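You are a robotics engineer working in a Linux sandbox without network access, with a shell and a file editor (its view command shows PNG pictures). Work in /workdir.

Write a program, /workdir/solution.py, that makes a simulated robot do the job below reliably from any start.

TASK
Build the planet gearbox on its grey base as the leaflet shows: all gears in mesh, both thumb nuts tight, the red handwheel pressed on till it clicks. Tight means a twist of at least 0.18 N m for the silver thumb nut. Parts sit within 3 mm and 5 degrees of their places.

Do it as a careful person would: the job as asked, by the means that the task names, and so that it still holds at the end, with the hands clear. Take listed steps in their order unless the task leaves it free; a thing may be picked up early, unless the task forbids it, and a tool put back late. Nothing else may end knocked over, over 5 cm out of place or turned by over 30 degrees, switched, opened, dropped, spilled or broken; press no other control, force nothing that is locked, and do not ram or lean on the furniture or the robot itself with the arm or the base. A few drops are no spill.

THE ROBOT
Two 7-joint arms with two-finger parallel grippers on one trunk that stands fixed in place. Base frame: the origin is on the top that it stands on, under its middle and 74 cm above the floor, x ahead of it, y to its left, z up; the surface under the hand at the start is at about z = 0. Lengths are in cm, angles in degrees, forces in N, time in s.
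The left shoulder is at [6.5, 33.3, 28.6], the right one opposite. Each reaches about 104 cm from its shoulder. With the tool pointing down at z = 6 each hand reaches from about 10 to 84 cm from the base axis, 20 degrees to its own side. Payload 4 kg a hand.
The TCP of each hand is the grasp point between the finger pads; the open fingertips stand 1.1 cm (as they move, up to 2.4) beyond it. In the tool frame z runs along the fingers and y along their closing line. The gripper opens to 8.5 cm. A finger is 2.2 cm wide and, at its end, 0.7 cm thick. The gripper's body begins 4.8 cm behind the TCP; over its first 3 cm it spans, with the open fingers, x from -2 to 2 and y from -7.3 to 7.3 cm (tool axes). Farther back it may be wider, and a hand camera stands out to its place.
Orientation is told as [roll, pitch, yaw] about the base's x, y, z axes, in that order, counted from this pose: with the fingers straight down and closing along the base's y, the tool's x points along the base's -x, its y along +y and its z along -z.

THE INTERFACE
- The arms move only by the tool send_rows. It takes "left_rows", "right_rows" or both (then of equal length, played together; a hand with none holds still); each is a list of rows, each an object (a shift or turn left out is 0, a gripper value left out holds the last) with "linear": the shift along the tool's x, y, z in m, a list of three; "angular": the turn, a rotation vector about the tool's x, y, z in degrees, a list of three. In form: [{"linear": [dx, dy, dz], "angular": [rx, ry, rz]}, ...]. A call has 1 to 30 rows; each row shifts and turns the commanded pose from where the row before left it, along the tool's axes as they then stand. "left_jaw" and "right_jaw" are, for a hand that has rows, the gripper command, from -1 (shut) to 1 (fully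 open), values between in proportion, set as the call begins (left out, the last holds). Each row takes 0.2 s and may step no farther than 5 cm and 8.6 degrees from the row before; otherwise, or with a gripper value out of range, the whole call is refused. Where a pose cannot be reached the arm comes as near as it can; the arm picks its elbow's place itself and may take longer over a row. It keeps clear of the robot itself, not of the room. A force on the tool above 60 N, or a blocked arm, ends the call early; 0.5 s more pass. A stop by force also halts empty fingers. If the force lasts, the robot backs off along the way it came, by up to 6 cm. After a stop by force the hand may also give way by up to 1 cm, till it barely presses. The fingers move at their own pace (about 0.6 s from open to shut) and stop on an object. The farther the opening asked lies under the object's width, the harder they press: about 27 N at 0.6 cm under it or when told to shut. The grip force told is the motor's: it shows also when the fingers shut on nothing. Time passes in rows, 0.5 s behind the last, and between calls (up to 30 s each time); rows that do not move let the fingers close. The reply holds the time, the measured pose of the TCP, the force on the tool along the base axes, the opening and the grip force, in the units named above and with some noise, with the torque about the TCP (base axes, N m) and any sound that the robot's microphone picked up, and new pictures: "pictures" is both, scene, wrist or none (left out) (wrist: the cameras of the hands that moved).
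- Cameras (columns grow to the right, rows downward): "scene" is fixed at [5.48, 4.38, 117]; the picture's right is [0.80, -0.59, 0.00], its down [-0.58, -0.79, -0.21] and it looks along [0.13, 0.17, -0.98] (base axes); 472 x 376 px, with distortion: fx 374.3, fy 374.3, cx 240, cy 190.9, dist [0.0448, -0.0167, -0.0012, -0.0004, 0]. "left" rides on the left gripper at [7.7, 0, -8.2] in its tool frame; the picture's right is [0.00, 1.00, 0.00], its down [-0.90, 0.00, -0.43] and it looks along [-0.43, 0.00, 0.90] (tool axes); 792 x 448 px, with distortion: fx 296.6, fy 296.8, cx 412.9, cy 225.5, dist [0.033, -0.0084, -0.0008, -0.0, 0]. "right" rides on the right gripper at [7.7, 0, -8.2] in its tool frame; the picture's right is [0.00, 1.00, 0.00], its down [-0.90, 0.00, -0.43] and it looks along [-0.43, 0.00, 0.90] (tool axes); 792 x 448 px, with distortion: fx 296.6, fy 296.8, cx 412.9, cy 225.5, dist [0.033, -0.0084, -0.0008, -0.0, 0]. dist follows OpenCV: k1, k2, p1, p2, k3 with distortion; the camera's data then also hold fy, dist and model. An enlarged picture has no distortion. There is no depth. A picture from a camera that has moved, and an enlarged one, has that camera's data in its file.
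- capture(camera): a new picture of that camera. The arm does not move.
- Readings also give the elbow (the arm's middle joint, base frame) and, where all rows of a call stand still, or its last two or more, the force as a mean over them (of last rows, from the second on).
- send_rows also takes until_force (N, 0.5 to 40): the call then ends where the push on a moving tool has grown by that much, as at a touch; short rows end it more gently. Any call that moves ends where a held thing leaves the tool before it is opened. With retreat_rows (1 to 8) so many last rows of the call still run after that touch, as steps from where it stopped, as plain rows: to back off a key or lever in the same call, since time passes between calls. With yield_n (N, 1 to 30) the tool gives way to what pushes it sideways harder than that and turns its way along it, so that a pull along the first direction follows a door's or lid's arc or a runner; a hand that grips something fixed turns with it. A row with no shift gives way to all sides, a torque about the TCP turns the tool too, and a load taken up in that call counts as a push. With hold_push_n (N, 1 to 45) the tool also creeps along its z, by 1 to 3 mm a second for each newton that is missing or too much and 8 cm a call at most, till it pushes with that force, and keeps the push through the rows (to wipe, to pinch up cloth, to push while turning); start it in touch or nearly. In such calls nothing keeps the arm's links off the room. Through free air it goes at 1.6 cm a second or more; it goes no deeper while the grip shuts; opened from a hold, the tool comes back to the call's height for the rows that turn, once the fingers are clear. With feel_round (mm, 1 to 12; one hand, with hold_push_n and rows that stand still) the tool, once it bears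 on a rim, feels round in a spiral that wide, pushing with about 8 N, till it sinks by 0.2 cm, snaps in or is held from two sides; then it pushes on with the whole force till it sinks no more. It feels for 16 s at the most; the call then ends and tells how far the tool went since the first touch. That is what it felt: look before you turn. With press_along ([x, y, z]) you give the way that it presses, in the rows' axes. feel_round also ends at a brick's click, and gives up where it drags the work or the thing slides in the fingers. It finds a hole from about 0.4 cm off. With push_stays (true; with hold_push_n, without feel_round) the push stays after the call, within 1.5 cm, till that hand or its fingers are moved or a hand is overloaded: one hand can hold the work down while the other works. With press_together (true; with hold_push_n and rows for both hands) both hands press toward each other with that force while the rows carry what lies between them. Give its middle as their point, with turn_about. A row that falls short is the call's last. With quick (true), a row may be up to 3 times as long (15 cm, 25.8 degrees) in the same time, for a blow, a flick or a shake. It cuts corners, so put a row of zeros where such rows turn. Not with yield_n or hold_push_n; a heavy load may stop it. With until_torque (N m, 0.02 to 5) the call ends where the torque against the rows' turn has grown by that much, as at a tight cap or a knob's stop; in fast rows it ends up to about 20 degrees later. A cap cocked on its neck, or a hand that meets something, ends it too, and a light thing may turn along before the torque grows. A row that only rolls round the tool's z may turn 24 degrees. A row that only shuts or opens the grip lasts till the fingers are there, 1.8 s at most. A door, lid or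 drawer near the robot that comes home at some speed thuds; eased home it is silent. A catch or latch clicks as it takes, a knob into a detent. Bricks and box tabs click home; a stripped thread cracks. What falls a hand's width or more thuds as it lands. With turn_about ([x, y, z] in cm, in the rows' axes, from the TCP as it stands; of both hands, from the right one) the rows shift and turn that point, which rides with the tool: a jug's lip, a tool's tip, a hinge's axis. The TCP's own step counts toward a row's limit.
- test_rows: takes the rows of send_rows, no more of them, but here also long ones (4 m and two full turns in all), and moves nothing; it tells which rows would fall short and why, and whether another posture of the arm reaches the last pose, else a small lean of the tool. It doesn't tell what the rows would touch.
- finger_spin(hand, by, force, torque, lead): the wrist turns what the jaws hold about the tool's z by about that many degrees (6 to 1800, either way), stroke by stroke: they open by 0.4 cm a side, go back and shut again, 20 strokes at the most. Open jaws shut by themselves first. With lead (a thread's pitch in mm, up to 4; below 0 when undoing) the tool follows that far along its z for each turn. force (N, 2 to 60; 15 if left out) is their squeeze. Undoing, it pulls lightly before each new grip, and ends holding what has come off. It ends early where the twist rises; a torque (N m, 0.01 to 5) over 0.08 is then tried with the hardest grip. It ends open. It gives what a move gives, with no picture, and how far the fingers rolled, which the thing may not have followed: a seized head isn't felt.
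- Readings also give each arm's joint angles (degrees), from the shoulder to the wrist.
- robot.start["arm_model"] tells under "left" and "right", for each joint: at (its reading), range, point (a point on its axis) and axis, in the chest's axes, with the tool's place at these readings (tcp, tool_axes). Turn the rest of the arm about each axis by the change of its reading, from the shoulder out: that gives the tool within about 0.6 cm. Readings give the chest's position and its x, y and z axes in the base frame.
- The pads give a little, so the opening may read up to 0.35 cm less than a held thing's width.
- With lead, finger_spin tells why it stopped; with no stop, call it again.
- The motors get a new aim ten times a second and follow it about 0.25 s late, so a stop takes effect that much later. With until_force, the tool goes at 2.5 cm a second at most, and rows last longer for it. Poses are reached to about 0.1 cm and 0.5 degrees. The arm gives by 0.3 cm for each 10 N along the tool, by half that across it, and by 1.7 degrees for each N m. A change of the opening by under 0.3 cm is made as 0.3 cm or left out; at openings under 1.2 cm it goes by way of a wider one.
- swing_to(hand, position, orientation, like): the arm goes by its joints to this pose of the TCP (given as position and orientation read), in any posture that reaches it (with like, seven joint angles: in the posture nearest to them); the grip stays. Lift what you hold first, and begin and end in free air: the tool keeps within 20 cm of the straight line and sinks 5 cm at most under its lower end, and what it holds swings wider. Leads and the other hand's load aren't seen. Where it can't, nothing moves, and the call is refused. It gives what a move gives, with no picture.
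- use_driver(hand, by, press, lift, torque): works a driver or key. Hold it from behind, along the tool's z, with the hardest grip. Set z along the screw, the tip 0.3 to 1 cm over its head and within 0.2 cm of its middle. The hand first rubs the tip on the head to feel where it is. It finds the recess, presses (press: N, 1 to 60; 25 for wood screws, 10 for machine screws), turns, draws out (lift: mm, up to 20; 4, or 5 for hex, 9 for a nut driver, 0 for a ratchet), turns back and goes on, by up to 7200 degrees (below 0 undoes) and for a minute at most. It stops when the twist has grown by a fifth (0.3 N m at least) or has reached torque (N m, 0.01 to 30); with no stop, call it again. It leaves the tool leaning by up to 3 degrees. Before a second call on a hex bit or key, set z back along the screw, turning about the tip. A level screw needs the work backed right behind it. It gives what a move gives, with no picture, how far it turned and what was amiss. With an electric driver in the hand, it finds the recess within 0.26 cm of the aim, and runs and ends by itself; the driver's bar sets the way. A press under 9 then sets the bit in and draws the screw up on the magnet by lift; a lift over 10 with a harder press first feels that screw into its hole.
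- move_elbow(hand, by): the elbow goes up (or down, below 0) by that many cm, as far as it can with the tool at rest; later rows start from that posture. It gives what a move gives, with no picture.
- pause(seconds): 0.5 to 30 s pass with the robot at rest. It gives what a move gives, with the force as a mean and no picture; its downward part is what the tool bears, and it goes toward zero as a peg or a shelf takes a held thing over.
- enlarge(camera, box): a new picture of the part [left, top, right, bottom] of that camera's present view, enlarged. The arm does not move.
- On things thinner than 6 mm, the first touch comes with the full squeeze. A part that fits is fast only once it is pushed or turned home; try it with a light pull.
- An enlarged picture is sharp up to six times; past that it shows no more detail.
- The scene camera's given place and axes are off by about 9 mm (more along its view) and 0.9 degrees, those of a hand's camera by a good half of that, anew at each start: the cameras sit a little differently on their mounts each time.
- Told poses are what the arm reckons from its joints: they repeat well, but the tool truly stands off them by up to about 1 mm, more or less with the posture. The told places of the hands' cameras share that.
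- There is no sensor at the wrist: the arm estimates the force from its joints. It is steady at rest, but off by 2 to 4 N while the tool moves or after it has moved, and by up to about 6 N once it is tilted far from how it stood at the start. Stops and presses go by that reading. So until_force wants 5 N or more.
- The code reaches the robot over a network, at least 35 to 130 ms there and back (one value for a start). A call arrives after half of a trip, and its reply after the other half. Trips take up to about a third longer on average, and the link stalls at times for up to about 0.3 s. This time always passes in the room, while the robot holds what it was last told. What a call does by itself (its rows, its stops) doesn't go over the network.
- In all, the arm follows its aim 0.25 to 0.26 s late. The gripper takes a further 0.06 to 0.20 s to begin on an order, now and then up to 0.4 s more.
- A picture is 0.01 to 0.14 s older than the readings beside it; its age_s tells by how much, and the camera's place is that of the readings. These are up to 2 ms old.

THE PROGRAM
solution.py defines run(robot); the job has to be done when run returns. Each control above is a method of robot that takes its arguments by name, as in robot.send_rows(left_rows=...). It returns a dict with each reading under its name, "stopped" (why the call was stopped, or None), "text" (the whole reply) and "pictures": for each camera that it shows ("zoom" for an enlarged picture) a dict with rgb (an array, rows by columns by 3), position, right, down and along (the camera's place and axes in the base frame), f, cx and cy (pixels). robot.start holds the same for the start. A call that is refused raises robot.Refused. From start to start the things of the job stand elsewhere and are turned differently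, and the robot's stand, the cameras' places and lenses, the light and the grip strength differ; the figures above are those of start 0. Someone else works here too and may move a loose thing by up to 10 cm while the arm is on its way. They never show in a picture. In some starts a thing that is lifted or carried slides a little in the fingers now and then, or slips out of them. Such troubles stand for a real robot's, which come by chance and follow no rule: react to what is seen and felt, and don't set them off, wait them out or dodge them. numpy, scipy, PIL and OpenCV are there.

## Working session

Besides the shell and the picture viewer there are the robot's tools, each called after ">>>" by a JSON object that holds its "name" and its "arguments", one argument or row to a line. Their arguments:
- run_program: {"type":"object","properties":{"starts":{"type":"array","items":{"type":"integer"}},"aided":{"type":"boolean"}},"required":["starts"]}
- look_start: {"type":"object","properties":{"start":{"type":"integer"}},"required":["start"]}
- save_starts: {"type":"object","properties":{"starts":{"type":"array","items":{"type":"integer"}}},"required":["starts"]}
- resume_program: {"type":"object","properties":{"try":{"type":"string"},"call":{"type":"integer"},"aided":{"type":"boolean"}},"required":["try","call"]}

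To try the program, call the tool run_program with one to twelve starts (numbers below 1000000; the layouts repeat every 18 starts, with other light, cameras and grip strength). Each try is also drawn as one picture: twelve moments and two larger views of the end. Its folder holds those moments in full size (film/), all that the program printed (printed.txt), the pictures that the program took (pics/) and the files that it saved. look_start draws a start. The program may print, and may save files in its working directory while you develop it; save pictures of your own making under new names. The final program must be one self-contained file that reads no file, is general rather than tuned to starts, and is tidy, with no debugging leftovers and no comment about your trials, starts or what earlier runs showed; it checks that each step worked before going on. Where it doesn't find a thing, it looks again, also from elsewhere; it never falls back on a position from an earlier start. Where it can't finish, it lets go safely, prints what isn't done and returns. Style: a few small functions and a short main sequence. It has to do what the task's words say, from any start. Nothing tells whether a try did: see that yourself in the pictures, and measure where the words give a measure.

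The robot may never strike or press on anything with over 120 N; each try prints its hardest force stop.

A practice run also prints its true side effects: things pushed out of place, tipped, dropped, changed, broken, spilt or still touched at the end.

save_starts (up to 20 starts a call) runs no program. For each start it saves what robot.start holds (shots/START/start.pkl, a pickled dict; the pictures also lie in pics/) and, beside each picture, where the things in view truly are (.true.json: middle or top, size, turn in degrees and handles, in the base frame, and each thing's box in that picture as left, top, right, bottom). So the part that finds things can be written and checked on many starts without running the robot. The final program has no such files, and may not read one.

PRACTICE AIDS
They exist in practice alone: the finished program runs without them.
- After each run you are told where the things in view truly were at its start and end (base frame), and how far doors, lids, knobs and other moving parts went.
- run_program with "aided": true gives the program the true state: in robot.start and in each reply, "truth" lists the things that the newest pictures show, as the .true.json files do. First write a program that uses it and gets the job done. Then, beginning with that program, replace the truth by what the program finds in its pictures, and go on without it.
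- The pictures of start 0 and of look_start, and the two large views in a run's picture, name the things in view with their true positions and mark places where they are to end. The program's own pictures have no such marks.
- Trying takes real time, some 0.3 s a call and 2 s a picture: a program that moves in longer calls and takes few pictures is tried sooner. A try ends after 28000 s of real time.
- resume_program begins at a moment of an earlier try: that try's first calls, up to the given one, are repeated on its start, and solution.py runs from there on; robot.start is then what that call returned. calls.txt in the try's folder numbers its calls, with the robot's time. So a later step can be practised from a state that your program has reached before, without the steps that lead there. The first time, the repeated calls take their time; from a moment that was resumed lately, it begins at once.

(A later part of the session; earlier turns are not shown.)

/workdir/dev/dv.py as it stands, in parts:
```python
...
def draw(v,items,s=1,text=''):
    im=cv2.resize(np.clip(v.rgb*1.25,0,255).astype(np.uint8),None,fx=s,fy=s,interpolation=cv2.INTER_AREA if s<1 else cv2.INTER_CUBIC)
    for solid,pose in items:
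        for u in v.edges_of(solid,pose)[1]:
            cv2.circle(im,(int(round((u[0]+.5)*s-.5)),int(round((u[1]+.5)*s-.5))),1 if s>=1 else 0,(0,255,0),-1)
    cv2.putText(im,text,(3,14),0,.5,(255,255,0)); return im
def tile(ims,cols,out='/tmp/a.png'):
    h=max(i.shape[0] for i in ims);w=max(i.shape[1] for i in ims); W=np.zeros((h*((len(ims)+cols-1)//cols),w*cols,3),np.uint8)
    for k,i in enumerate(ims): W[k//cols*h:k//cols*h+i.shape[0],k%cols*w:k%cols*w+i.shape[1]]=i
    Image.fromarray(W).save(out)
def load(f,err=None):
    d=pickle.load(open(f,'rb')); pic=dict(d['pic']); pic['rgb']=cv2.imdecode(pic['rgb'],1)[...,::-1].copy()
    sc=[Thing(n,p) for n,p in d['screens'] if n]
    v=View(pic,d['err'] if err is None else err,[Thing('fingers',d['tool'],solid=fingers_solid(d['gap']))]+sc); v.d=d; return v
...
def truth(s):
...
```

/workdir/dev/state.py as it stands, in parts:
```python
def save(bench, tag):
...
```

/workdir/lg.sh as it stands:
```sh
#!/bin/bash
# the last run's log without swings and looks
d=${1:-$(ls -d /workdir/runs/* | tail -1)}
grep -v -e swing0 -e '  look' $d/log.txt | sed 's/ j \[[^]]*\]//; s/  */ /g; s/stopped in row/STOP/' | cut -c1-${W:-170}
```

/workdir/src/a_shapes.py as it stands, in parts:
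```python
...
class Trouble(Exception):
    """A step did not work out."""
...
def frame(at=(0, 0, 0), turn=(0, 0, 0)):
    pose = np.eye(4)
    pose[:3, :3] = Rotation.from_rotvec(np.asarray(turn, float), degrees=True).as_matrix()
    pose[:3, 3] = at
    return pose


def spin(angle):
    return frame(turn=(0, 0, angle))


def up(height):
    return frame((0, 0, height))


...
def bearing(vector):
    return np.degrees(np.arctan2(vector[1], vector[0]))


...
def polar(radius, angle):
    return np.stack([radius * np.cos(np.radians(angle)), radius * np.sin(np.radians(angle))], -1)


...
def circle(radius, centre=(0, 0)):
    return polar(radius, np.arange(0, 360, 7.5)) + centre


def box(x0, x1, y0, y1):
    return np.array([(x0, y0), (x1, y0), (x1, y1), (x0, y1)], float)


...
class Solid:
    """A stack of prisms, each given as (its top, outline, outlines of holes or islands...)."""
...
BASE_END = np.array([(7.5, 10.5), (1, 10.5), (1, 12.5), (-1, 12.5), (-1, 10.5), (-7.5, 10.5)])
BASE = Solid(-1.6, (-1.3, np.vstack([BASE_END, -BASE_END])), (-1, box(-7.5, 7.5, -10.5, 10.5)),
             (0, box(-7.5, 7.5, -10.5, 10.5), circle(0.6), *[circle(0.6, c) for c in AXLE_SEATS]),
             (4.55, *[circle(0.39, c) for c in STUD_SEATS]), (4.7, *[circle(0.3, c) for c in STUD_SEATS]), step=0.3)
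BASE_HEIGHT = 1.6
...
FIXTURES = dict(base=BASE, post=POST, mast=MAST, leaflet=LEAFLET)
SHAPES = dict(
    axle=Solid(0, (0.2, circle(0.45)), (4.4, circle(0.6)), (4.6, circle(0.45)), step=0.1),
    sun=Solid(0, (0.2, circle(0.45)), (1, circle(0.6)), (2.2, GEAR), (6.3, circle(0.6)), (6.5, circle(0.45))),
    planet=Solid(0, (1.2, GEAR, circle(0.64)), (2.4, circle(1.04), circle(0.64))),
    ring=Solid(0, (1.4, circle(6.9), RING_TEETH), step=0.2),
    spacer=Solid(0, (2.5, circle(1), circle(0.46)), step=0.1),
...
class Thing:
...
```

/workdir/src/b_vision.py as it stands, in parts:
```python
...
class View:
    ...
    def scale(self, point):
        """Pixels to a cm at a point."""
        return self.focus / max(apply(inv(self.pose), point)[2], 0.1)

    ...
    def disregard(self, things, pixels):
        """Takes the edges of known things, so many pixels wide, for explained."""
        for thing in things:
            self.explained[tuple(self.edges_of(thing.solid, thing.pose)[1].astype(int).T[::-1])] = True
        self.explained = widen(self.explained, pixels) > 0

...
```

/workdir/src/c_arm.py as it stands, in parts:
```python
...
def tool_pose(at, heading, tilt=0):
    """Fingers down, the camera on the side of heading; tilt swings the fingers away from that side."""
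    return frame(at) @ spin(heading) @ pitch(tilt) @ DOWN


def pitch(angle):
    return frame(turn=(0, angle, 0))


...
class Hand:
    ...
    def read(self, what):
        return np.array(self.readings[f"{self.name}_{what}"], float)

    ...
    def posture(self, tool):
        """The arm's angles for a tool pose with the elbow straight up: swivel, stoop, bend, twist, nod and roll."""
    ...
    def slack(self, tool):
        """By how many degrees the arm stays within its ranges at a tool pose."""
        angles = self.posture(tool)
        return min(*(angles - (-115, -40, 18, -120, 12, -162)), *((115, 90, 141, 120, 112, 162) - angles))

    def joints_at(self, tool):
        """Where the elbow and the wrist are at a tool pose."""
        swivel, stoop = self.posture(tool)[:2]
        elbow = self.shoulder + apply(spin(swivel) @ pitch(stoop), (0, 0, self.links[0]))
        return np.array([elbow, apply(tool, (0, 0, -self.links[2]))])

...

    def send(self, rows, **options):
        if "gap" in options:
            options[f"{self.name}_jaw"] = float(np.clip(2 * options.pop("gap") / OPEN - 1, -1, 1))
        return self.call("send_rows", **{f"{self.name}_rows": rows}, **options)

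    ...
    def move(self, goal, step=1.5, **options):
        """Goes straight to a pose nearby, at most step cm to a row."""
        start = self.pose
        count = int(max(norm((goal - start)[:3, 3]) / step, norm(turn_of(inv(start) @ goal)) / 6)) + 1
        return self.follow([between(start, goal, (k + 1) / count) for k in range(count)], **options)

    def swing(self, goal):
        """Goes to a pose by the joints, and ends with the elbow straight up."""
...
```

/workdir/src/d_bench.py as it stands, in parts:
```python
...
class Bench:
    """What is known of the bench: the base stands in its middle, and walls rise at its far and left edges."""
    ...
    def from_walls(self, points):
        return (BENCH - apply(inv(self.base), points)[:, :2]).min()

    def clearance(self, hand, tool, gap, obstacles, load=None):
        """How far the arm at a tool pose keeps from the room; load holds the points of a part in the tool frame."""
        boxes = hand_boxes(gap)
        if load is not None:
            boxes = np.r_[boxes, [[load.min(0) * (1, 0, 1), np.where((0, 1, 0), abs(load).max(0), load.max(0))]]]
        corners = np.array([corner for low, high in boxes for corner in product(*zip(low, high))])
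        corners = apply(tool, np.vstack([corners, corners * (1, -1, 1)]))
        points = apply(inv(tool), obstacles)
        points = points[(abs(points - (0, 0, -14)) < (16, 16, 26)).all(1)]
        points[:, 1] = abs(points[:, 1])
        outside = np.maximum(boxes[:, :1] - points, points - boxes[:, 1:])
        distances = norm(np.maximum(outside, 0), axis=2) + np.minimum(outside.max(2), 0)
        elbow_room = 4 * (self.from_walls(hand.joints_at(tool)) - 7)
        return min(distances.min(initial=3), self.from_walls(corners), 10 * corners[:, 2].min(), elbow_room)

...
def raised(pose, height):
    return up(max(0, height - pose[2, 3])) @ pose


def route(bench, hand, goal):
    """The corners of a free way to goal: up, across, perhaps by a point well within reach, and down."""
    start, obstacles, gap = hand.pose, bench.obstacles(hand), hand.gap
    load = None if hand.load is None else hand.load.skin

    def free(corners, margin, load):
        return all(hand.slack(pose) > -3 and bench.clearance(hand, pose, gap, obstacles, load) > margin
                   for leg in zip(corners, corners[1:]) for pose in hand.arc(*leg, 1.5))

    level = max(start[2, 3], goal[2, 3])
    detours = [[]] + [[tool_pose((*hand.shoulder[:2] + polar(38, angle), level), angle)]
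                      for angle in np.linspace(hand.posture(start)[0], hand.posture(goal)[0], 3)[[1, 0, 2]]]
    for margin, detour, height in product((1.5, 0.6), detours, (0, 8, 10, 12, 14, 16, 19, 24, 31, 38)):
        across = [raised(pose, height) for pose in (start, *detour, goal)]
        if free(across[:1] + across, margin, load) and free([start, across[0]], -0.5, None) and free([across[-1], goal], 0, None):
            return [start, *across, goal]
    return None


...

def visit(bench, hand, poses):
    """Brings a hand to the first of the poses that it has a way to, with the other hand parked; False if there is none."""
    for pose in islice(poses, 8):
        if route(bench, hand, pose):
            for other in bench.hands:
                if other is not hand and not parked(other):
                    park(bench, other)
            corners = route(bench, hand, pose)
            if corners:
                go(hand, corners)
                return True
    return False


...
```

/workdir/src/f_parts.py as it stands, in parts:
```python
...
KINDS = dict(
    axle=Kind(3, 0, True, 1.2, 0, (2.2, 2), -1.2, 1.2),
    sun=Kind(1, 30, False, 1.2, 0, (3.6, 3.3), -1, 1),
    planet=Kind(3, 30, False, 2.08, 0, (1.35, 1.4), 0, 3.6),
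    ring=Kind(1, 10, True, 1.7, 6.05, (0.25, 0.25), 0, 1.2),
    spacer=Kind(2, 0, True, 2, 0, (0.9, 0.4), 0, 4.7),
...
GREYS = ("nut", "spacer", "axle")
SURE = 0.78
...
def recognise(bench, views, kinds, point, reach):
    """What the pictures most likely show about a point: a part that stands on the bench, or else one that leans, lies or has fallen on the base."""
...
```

```bash
cd /workdir && ./lg.sh | sed -n '/===== 0/,/===== 2/p' | cut -c1-150
```

```text
===== 0 axle cpu 118 wall 242
 #209 410.9 r send_4 {'right_jaw': -0.34} [31.54, -42.15, 28.09] [-0.1, 0.0, 159.9] F [-1.95, -1.11, 0.48] g 2.8 0.1 
 #215 420.4 r send_3 [45.73, 10.3, 10.7] [-0.1, 0.0, 159.9] F [0.28, 0.64, -0.06] g 2.8 0.1 
MEASURE axle [45.84 10.37 2.35] 0.0 0.95 moved [0.12 0.06 0.07] 1
PLAN axle right [47.43 52.62 73.39 -0. 54.01 -7.76] 0 2.8 26 True
 #221 429.1 r send_4 {'right_jaw': -0.34} [45.66, 10.24, 8.81] [0.2, -0.1, -131.4] F [-0.47, 0.03, 0.01] g 2.8 0.0 
 #223 433.3 r send_9 {'until_force': 10} [45.8, 10.41, 5.39] [-0.1, 0.0, -124.7] F [0.35, -0.83, 0.82] g 2.8 0.1 
 #224 434.8 r send_5 {'until_force': 10} [45.8, 10.41, 4.73] [-0.1, 0.0, -124.7] F [0.11, 0.93, 0.25] g 2.8 0.0 
 #225 436.6 r send_4 {'right_jaw': -1.0} [45.84, 10.39, 4.72] [0.2, 0.0, -125.1] F [0.65, 1.36, 1.65] g 1.2 32.6 
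 #226 438.1 r send_5 [45.84, 10.37, 6.65] [0.2, -0.1, -125.1] F [-0.97, -0.04, -0.04] g 1.2 32.6 
LOAD axle [-0.01 -0.01 4.58] change [-0. -0.07 -0.09] [0. 0. 0.] 0.89
 #229 440.6 r send_3 [45.84, 10.36, 8.01] [0.2, -0.1, -125.1] F [-1.44, 0.57, 0.55] g 1.2 33.3 
LOAD axle [-0.01 0.02 4.6 ] change [-0. 0.03 0.01] [ 0. 0. -0.] 0.87
 #233 444.7 r send_5 {'until_force': 10} [37.93, 12.57, 7.04] [0.0, -0.1, -124.7] F [-0.81, 0.42, 0.69] g 1.2 33.5 
 #234 445.8 r send_3 {'until_force': 10} [37.92, 12.65, 6.65] [-0.5, 0.1, -124.7] F [-0.35, 0.17, 0.74] g 1.2 32.8 
 #235 447.0 r send_3 {'until_force': 10} [37.93, 12.63, 6.45] [0.0, -0.1, -124.7] F [-0.93, -0.11, -0.57] g 1.2 32.7 
 off [0.02 0.01 1.49] [-0.12 -0.06 0.04]
 #236 450.2 r send_14 {'until_force': 6} [38.01, 12.64, 5.09] [0.0, 0.2, -124.7] F [-0.6, 0.5, 0.8] g 1.2 33.2 STOP 13 (right hand): the force on the 
 height [0.11 0.04 0.13] [ 0.13 -0.23 0.04]
 #237 451.7 r send_4 {'right_jaw': -0.53} [38.01, 12.65, 5.08] [0.0, 0.2, -124.7] F [-1.26, 0.23, -0.28] g 2.04 0.1 
 #238 454.1 r send_9 [38.02, 12.64, 10.07] [0.0, 0.2, -124.7] F [0.81, 0.67, 0.53] g 2.09 0.1 
SEAT axle [-0.01 -0.05 -0.03] [-0.16 0.12 -0. ] 0.98
SAVE 0 call 240
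===== 1 axle cpu 121 wall 262
 #241 459.1 r send_4 {'right_jaw': -0.34} [38.02, 12.63, 10.06] [0.0, 0.2, -124.7] F [0.82, 0.69, 0.37] g 2.76 0.1 
 #243 469.2 r send_4 [51.7, 8.05, 7.75] [-0.7, 56.9, 163.2] F [-0.78, 2.5, 0.28] g 2.76 0.1 
 stances axle 0.75 axle 21 0.85
MEASURE axle [53.14 7.26 2.29] 0.0 0.75 moved [-0.19 -0.3 -0.02] 0
 #246 474.8 r send_4 {'right_jaw': -0.34} [51.7, 8.05, 7.74] [-0.7, 56.9, 163.2] F [-0.45, 2.07, 0.15] g 2.76 0.1 
 #247 476.2 r send_4 [51.68, 8.11, 10.02] [-0.7, 56.9, 163.2] F [0.58, 1.23, 0.48] g 2.76 0.0 
MEASURE axle [ 42.29 -17.17 2.32] 0.0 0.94 moved [0.03 0.01 0.02] 1
PLAN axle right [ 23.56 35.07 115.59 -0. 29.35 -2.61] 0 2.8 26 True
 #255 492.6 r send_4 {'right_jaw': -0.34} [42.28, -17.18, 8.82] [0.1, -0.2, -163.1] F [0.76, 0.41, 0.27] g 2.76 0.1 
 #257 496.4 r send_10 {'until_force': 10} [42.31, -17.17, 5.33] [0.0, 0.2, -153.7] F [-0.39, -0.99, 0.53] g 2.76 0.2 
 #258 497.9 r send_5 {'until_force': 10} [42.28, -17.15, 4.65] [-0.3, 0.1, -154.1] F [-0.41, -1.63, 1.58] g 2.76 0.1 
 #259 499.5 r send_4 {'right_jaw': -1.0} [42.29, -17.15, 4.66] [-0.3, 0.1, -154.1] F [-0.47, -1.64, 1.9] g 1.2 32.4 
 #260 501.1 r send_5 [42.29, -17.16, 6.68] [-0.3, 0.1, -154.1] F [0.21, 0.25, -1.33] g 1.2 32.8 
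LOAD axle [-0. -0.14 4.57] change [-0. -0.18 -0.06] [-0. 0. -0.] 0.87
 #263 504.5 r send_6 [42.26, -17.14, 11.98] [-0.3, 0.1, -154.1] F [-0.64, -0.96, -0.63] g 1.2 33.3 
 #267 510.7 r send_5 [32.7, 15.6, 8.24] [-0.5, 0.1, -124.1] F [0.35, 0.86, -0.49] g 1.2 32.8 
LOAD axle [-0. -0.06 4.7 ] change [0. 0.08 0.13] [-0. 0. -0.] 0.91
 #270 513.4 r send_5 {'until_force': 10} [32.58, 15.65, 7.11] [-0.4, 0.0, -124.1] F [0.41, -0.05, -0.19] g 1.2 32.7 
 #271 514.6 r send_3 {'until_force': 10} [32.59, 15.71, 6.8] [-0.5, 0.1, -124.1] F [0.45, 0.64, 0.1] g 1.2 33.0 
 #272 515.7 r send_3 {'until_force': 10} [32.56, 15.63, 6.55] [-0.1, 0.3, -124.5] F [-0.75, 0.17, -0.23] g 1.2 33.2 
 off [-0. -0.03 1.48] [-0.1 -0.31 -0.36]
 #273 519.1 r send_14 {'until_force': 6} [32.6, 15.67, 5.06] [-0.1, 0.2, -124.0] F [-0.67, -1.05, 4.49] g 1.2 32.6 
 height [ 0.03 -0. -0.01] [-0.14 -0.22 0.14]
 #274 521.0 r send_4 {'right_jaw': -0.53} [32.6, 15.67, 5.06] [-0.1, 0.2, -124.0] F [-0.2, -0.02, 0.72] g 2.04 0.0 
 #275 523.4 r send_9 [32.61, 15.63, 9.82] [-0.2, -0.1, -124.0] F [1.11, -0.59, -0.88] g 2.04 0.1 
SEAT axle [-0. -0.01 0.01] [-0.19 0.15 -0. ] 0.98
SAVE 1 call 277
===== 2 axle cpu 128 wall 293
```

```bash
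cd /workdir/dev && cat > /tmp/show.py <<'E'
import sys; sys.path.insert(0,'/workdir/dev')
from dv import *
run=sys.argv[1]; ims=[]
for n in sys.argv[2].split(','):
    v=load(f'/workdir/runs/{run}/v{int(n):03d}.pkl')
    items=[]
    if len(sys.argv)>3 and sys.argv[3]=='t':
        items=[(Thing(k,p).solid,p) for k,p,f,s in v.d['things'] if k in KINDS]
        if v.d['load']: items.append((SHAPES[v.d['load'][0]], v.d['tool']@v.d['load'][1]))
    s=float(os.environ.get('S',.5))
    ims.append(draw(v,items,s,n+' '+v.d['who']))
tile(ims,int(os.environ.get('C',3)))
E
python3 /tmp/show.py 020_start1 23,28,40,34,66,19,25,48,46,45,60,21
```

```text
(no output)
```

View /tmp/a.png

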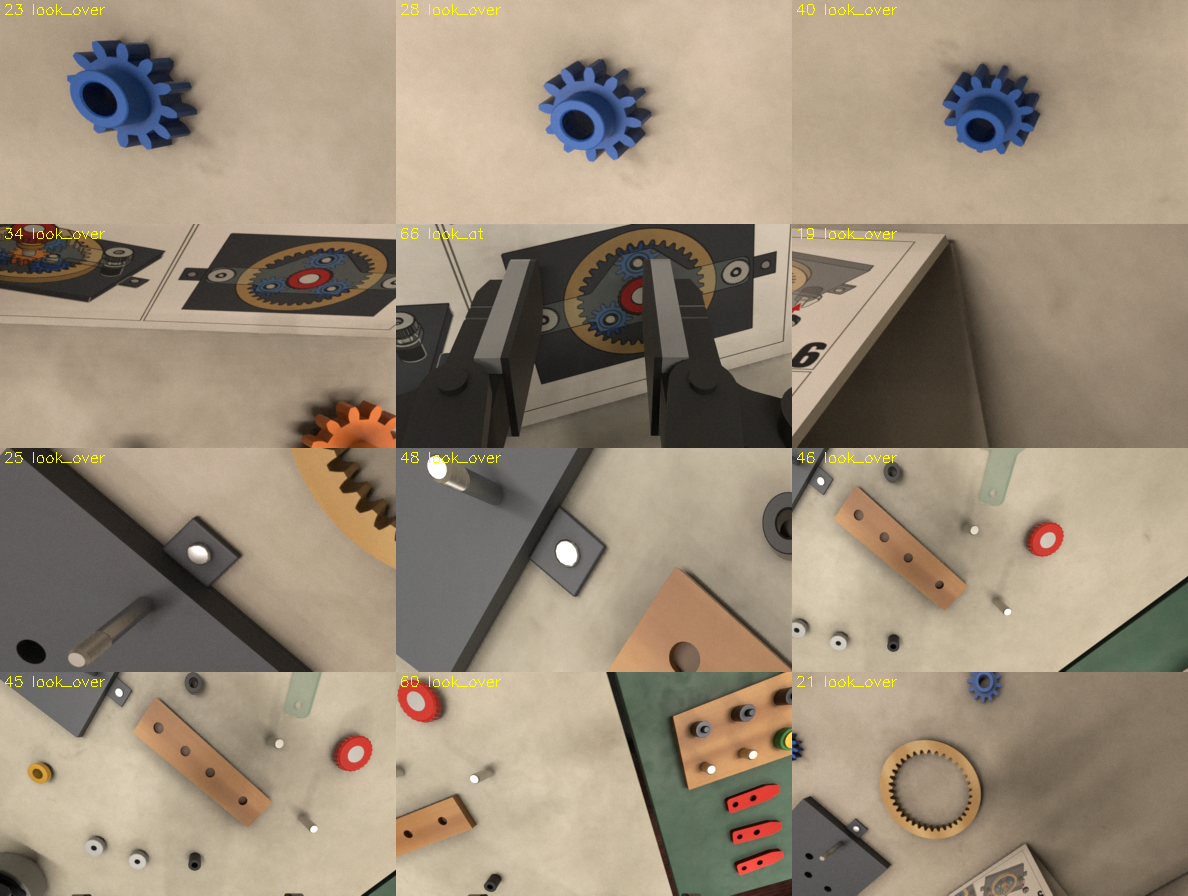

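```bash
cd /workdir && ls runs/020_start1/film; grep -n -e '#24[0-9] ' runs/020_start1/log.txt | cut -c1-200; python3 - <<'E'
from PIL import Image
import glob
fs=sorted(glob.glob('/workdir/runs/020_start1/film/*'))
ims=[Image.open(f) for f in fs]
print([i.size for i in ims])
W=Image.new('RGB',(1200,900))
for k,i in enumerate(ims[:12]):
    w,h=i.size
    W.paste(i.crop((int(w*.55),int(h*.3),int(w*.9),int(h*.74))).resize((300,300),Image.LANCZOS),(k%4*300,k//4*300))
W.save('/tmp/a.png')
E
```

```text
00_0s.png
01_34s.png
02_59s.png
03_78s.png
04_108s.png
05_144s.png
06_186s.png
07_253s.png
08_325s.png
09_382s.png
10_475s.png
11_570s.png
238:    #241 459.1 r send_4 {'right_jaw': -0.34} [38.02, 12.63, 10.06] [0.0, 0.2, -124.7] F [0.82, 0.69, 0.37] g 2.76 0.1 j [55, 45, 0, 79, 0, 56, 0]  
239:    #242 467.1 r swing0  [51.62, 8.03, 9.95] [0.5, 57.1, 164.2] F [-0.1, 2.1, -0.7] g 2.76 0.0 j [68, 55, 2, 90, 74, 59, -138]  
240:    #243 469.2 r send_4  [51.7, 8.05, 7.75] [-0.7, 56.9, 163.2] F [-0.78, 2.5, 0.28] g 2.76 0.1 j [68, 58, 2, 90, 75, 57, -141]  
244:    #246 474.8 r send_4 {'right_jaw': -0.34} [51.7, 8.05, 7.74] [-0.7, 56.9, 163.2] F [-0.45, 2.07, 0.15] g 2.76 0.1 j [68, 58, 2, 90, 75, 57, -141]  
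245:    #247 476.2 r send_4  [51.68, 8.11, 10.02] [-0.7, 56.9, 163.2] F [0.58, 1.23, 0.48] g 2.76 0.0 j [67, 55, 1, 90, 74, 59, -139]  
246:    #248 479.2 r swing0  [48.5, -5.62, 10.39] [-1.7, 28.2, 121.2] F [0.6, 2.0, 1.0] g 2.76 0.0 j [49, 44, 1, 89, 32, 59, -127]  
247:    #249 481.5 r swing0  [42.26, -17.14, 10.71] [-0.2, -0.1, 80.1] F [0.7, 1.8, 0.3] g 2.76 0.0 j [24, 28, 2, 113, -1, 39, -122]  
[(640, 400), (640, 400), (640, 400), (640, 400), (640, 400), (640, 400), (640, 400), (640, 400), (640, 400), (640, 400), (640, 400), (640, 400)]
```

View /tmp/a.png

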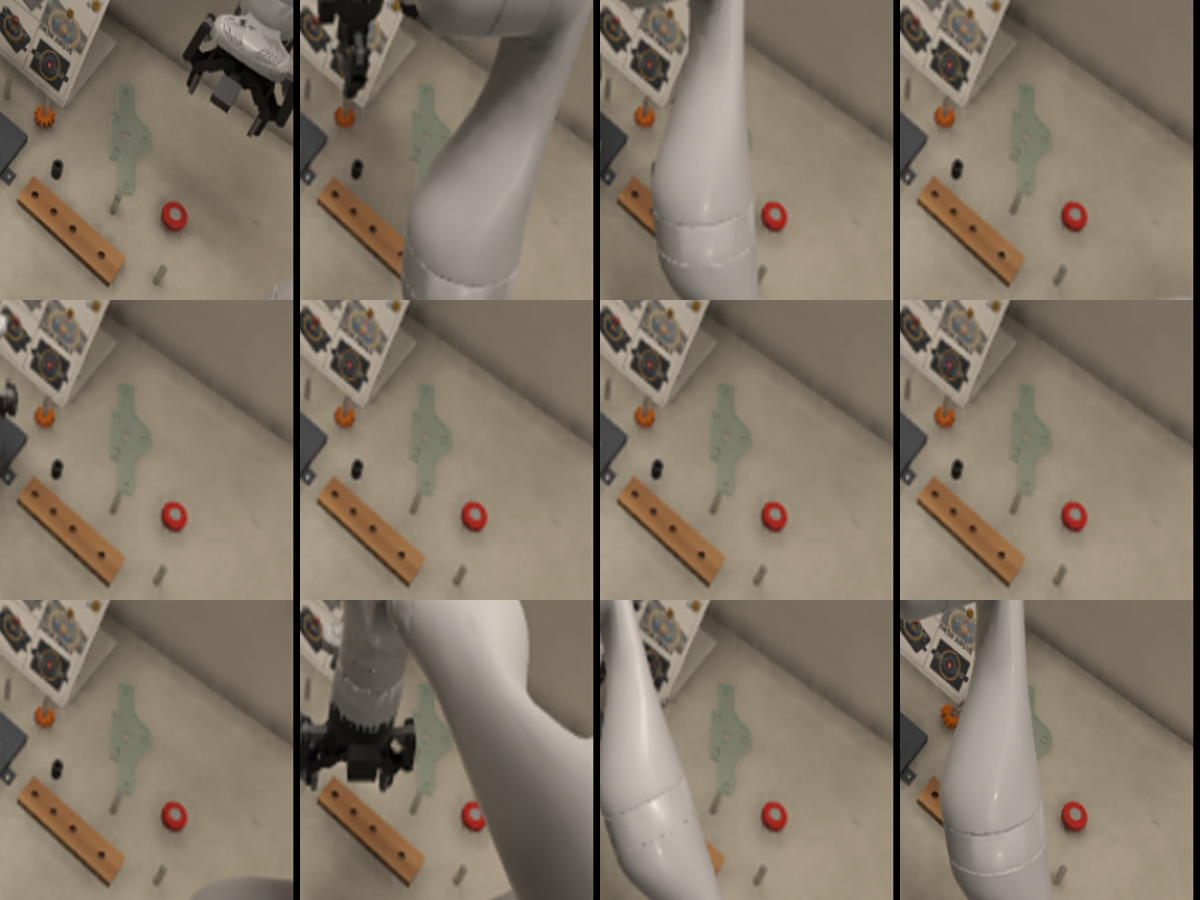

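```bash
cd /workdir/dev && cat > /tmp/t1.py <<'E'
import sys; sys.path.insert(0,'/workdir/dev')
from dv import *
class R:
    start=pickle.load(open('/workdir/shots/1/start.pkl','rb'))
h=Hand(R,'right',dict(R.start))
def P(p,o):
    h.readings['right_position']=p; h.readings['right_orientation']=o; return h.pose
def fk(a):
    swivel, stoop, bend, twist, nod, roll=a
    u,f,l=h.links
    return frame(h.shoulder)@spin(swivel)@pitch(stoop)@up(u)@pitch(bend)@up(f)@spin(twist)@pitch(nod)@spin(roll+180)@up(l)
a=P([38.02, 12.63, 10.06],[0.0, 0.2, -124.7]); b=P([51.62, 8.03, 9.95],[0.5, 57.1, 164.2])
print(h.links, h.posture(a), h.posture(b), abs(fk(h.posture(b))-b).max())
sun=Thing('sun',frame((46.7,1.7,0)))
B=Bench([h],frame((34.3,12.6,1.6)))
for s in np.linspace(0,1,11):
    p=fk(h.posture(a)*(1-s)+s*h.posture(b)); print(round(s,1),p[:3,3], round(B.clearance(h,p,2.8,sun.skin),2))
a=P([51.68, 8.11, 10.02],[-0.7, 56.9, 163.2]); b=P([48.5, -5.62, 10.39],[-1.7, 28.2, 121.2])
for s in np.linspace(0,1,11):
    p=fk(h.posture(a)*(1-s)+s*h.posture(b)); print(round(s,1),p[:3,3], round(B.clearance(h,p,2.8,sun.skin),2))
E
python3 /tmp/t1.py; ls -d /workdir/runs/01[5-9]* /workdir/runs/02*; python3 - <<'E'
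import pickle
for r in ('016_start0','019_start0'):
    import glob
    f=sorted(glob.glob(f'/workdir/runs/{r}/v*.pkl'))
    if f: print(r,len(f),pickle.load(open(f[-1],'rb')).keys())
E
```

```text
[42.09 31.45 30.95] [54.94 44.57 79.38  0.   55.85 -0.36] [ 66.85  55.3   89.81 -74.6   59.87 138.61] 7.105427357601002e-15
0.0 [38.02 12.63 10.06] 3.0
0.1 [39.09 10.31  8.75] 3.0
0.2 [40.38  8.27  7.85] 3.0
0.3 [41.84  6.58  7.33] 3.0
0.4 [43.42  5.31  7.13] 1.13
0.5 [45.06  4.5   7.22] -0.28
0.6 [46.68  4.19  7.54] -0.36
0.7 [48.22  4.39  8.03] 0.95
0.8 [49.61  5.11  8.64] 2.26
0.9 [50.76  6.33  9.29] 2.85
1.0 [51.62  8.03  9.95] 3.0
0.0 [51.68  8.11 10.02] 3.0
0.1 [51.92  5.95 10.04] 2.83
0.2 [51.98  3.93 10.04] 2.92
0.3 [51.87  2.07 10.02] 3.0
0.4 [51.63  0.39 10.  ] 3.0
0.5 [51.27 -1.1   9.98] 3.0
0.6 [50.81 -2.4   9.99] 3.0
0.7 [50.28 -3.51 10.02] 3.0
0.8 [49.7  -4.41 10.09] 3.0
0.9 [49.1  -5.11 10.21] 3.0
1.0 [48.5  -5.62 10.39] 3.0
/workdir/runs/015_start0
/workdir/runs/015_start11
/workdir/runs/016_start0
/workdir/runs/016_start12
/workdir/runs/016_start14
/workdir/runs/016_start5
/workdir/runs/016_start7
/workdir/runs/016_start8
/workdir/runs/017_start1
/workdir/runs/018_start1
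/workdir/runs/019_start0
/workdir/runs/019_start14
/workdir/runs/019_start2
/workdir/runs/019_start3
/workdir/runs/019_start5
/workdir/runs/019_start8
/workdir/runs/020_start1
016_start0 28 dict_keys(['pic', 'err', 'tool', 'gap', 'hand', 'point', 'size', 'base', 'screens', 'who'])
019_start0 74 dict_keys(['pic', 'err', 'tool', 'gap', 'hand', 'point', 'size', 'base', 'screens', 'things', 'load', 'who'])
```

```bash
cd /workdir && python3 - <<'E'
import re
p='/workdir/src/a_shapes.py'; s=open(p).read()
s=s.replace("""BASE = Solid(-1.6, (-1.3, np.vstack([BASE_END, -BASE_END])), (-1, box(-7.5, 7.5, -10.5, 10.5)),
""","""BASE = Solid(-1.6, (-1.3, np.vstack([BASE_END, -BASE_END])),
             (-1.2, box(-7.5, 7.5, -10.5, 10.5), circle(0.45, (0, -11.5)), circle(0.45, (0, 11.5))), (-1, box(-7.5, 7.5, -10.5, 10.5)),
""")
open(p,'w').write(s)
E
cat > /tmp/t2.py <<'E'
import sys; sys.path.insert(0,'/workdir/dev')
from dv import *
ims=[]
for n in (25,48,50,51):
    v=load(f'/workdir/runs/020_start1/v{n:03d}.pkl'); ims.append(draw(v,[(BASE,v.d['base'])],.8,str(n)))
tile(ims,2)
E
python3 /tmp/t2.py
```

```text
(no output)
```

View /tmp/a.png

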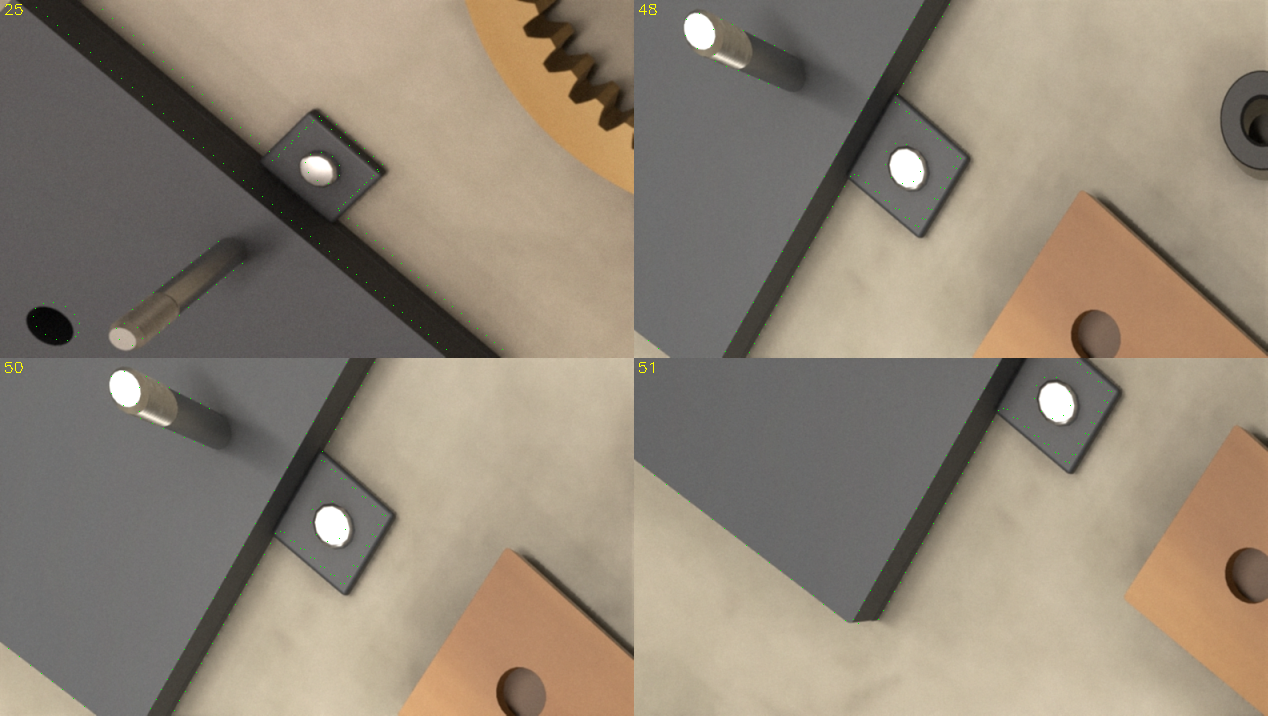

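```bash
cd /workdir && sed -i 's/(-1.2, box(-7.5, 7.5, -10.5, 10.5), circle(0.45, (0, -11.5)), circle(0.45, (0, 11.5)))/(-1.15, box(-7.5, 7.5, -10.5, 10.5), circle(0.48, (0, -11.5)), circle(0.48, (0, 11.5)))/' src/a_shapes.py && cat > /tmp/t3.py <<'E'
import sys; sys.path.insert(0,'/workdir/dev')
from dv import *
import dv
dv.log=lambda *a:0
out=[]
class B: pass
for run in sys.argv[2:]:
    s=int(run.split('start')[1]); tr=truth(s)
    for f in sorted(glob.glob(f'/workdir/runs/{run}/v*.pkl')):
        d=pickle.load(open(f,'rb'))
        if d['who']!='look_over' or d['size']>10 or abs(d['point'][2]-1.5)>1e-3: continue
        v=load(f); b=B(); b.base=d['base']
        known=[Thing(k,p) for k,p,_,sc in d['things'] if k in FIXTURES or (sc>SURE and any(t.kind==k and norm((t.c-Thing(k,p).middle)[:2])<1.5 for t in tr) and k not in GREYS)]
        v.disregard(known,int(.2*v.scale(d['point'])))
        th=recognise(b,[v],GREYS,d['point'],1.2+2.4/2)
        ok=any(t.kind==th.kind and norm((t.c-th.middle)[:2])<1 for t in tr)
        out.append((f,th.kind,th.pose,th.score,ok,[(k.kind,k.pose) for k in known]))
pickle.dump(out,open(sys.argv[1],'wb'))
E
export OMP_NUM_THREADS=1 OPENBLAS_NUM_THREADS=1; ls shots | tr '\n' ' '; (time python3 /tmp/t3.py /tmp/g1.pkl 020_start1 019_start0 019_start14 019_start2) 2>&1 | tail -4 & (python3 /tmp/t3.py /tmp/g2.pkl 019_start3 019_start5 019_start8) 2>&1 | tail -4; wait
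```

```text
0 1 10 11 12 13 14 15 16 17 2 3 4 5 6 7 8 9   File "/tmp/t3.py", line 13, in <module>
    known=[Thing(k,p) for k,p,_,sc in d['things'] if k in FIXTURES or (sc>SURE and any(t.kind==k and norm((t.c-Thing(k,p).middle)[:2])<1.5 for t in tr) and k not in GREYS)]
                          ^^^^^^^^
ValueError: not enough values to unpack (expected 4, got 3)

real	2m19.253s
user	2m17.927s
sys	0m0.366s
```

```bash
cd /workdir && python3 - <<'E'
import pickle
d=pickle.load(open('/workdir/runs/019_start0/v070.pkl','rb')); print([(t[0],t[2]) for t in d['things']])
E
sed -i "s/for k,p,_,sc in d\['things'\] if k in FIXTURES or (sc>SURE and any/for k,p,*_ in d['things'] if k in FIXTURES or (any/" /tmp/t3.py
export OMP_NUM_THREADS=1 OPENBLAS_NUM_THREADS=1; (python3 /tmp/t3.py /tmp/g1.pkl 020_start1 019_start0 019_start14 019_start2) 2>&1 | tail -4 & (python3 /tmp/t3.py /tmp/g2.pkl 019_start3 019_start5 019_start8) 2>&1 | tail -4; wait; ls -la /tmp/g?.pkl
```

```text
[('base', False), ('post', False), ('post', False), ('post', False), ('leaflet', False), ('holder', False), ('plate', False), ('ring', False), ('sun', False), ('spacer', False), ('axle', False), ('nut', False), ('spacer', False), ('nut', False), ('axle', False), ('bush', False), ('nut', False), ('nut', False), ('nut', False), ('axle', False), ('nut', False), ('spacer', False), ('spacer', False), ('spacer', False), ('planet', False), ('spacer', False), ('axle', False), ('axle', False), ('wheel', False), ('spacer', False), ('spacer', False), ('nut', False), ('spacer', False), ('spacer', False), ('planet', False), ('planet', False), ('spacer', False), ('spacer', False), ('spacer', False), ('nut', False), ('axle', False), ('axle', False), ('spacer', False), ('nut', False), ('spacer', False), ('axle', False)]
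Still running in the background as job /tmp/bash_jobs.1000/9030496f8207 (pid 3886).
```

```bash
cd /workdir && python3 - <<'E'
p='/workdir/src/c_arm.py'; s=open(p).read()
old=s[s.index("    def joints_at(self, tool):"):s.index("    def send(self, rows")]
new='''    def limbs(self, angles):
        """The frames of the elbow, the wrist and the tool at the arm's angles."""
        swivel, stoop, bend, twist, nod, roll = angles
        elbow = frame(self.shoulder) @ spin(swivel) @ pitch(stoop) @ up(self.links[0])
        wrist = elbow @ pitch(bend) @ up(self.links[1])
        return np.array([elbow, wrist, wrist @ spin(twist) @ pitch(nod) @ spin(roll + 180) @ up(self.links[2])])

    def arc(self, start, goal, step):
        """Poses at most step cm apart that lead round the shoulder from start to goal."""
        ends = [pose[:3, 3] - self.shoulder for pose in (start, goal)]
        ends = np.array([[norm(end[:2]), bearing(end), end[2], *self.posture(pose)] for end, pose in zip(ends, (start, goal))])
        length = norm((ends[1] - ends[0])[:3] * (1, np.radians(ends[:, 0].max()), 1))
        count = int(max(length, *abs(ends[1] - ends[0])[6:] * (0.6, 0.6, 0.1)) / step) + 1
        stations = np.linspace(*ends, count + 1)[1:]
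        poses = [self.limbs(station[3:])[2] for station in stations]
        for pose, (out, angle, z) in zip(poses, stations[:, :3]):
            pose[:3, 3] = self.shoulder + np.r_[polar(out, angle), z]
        return poses

    def sweep(self, start, goal):
        """The poses that the tool passes when the joints turn evenly from start to goal."""
        ends = self.posture(start), self.posture(goal)
        count = int(max(norm((goal - start)[:3, 3]) / 1.5, abs(ends[1] - ends[0]).max() / 10)) + 2
        return [self.limbs(angles)[2] for angles in np.linspace(*ends, count)[1:]]

'''
s=s.replace(old,new)
open(p,'w').write(s)
p='/workdir/src/d_bench.py'; s=open(p).read()
s=s.replace("self.from_walls(hand.joints_at(tool))","self.from_walls(hand.limbs(hand.posture(tool))[:2, :3, 3])")
old=s[s.index("def route(bench, hand, goal):"):s.index("def visit(")]
new='''def legs(hand, corners):
    """Splits a way into (start, goal, straight): it goes straight where it only rises or sinks a little, else by the joints."""
    for start, goal in zip(corners, corners[1:]):
        upright, rise = np.allclose(start[:2], goal[:2]), abs(goal[2, 3] - start[2, 3])
        poses = [start] + ([] if upright and rise < 0.01 else hand.arc(start, goal, 10 if upright else 18))
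        yield from ((a, b, upright and rise < 10) for a, b in zip(poses, poses[1:]))


def route(bench, hand, goal):
    """The corners of a free way to goal: up, across, perhaps by a point well within reach, and down."""
    start, obstacles, gap = hand.pose, bench.obstacles(hand), hand.gap
    load = None if hand.load is None else hand.load.skin

    def free(corners, margin, load):
        return all(hand.slack(pose) > -3 and bench.clearance(hand, pose, gap, obstacles, load) > margin
                   for a, b, straight in legs(hand, corners) for pose in (hand.arc(a, b, 1.5) if straight else hand.sweep(a, b)))

    level = max(start[2, 3], goal[2, 3])
    detours = [[]] + [[tool_pose((*hand.shoulder[:2] + polar(38, angle), level), angle)]
                      for angle in np.linspace(hand.posture(start)[0], hand.posture(goal)[0], 3)[[1, 0, 2]]]
    for margin, detour, height in product((2, 0.8), detours, (0, 8, 10, 12, 14, 16, 19, 24, 31, 38)):
        across = [raised(pose, height) for pose in (start, *detour, goal)]
        if free(across, margin, load) and free([start, across[0]], -0.5, None) and free([across[-1], goal], 0, None):
            return [start, *across, goal]
    return None


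def go(hand, corners):
    for _, pose, straight in legs(hand, corners):
        reply = hand.move(pose) if straight else hand.swing(pose)
        if reply["stopped"] or norm(hand.read("wrist_force")) > 15:
            raise Trouble(f"the {hand.name} hand was stopped on its way")


'''
s=s.replace(old,new)
open(p,'w').write(s)
E
cat /tmp/bash_jobs.1000/9030496f8207/stdout | tail -3 | cut -c1-200; ls -la /tmp/g?.pkl
```

```text
[('base', False), ('post', False), ('post', False), ('post', False), ('leaflet', False), ('holder', False), ('plate', False), ('ring', False), ('sun', False), ('spacer', False), ('axle', False), ('nut
-rw-r--r-- 1 agent agent 200239 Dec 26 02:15 /tmp/g2.pkl
```

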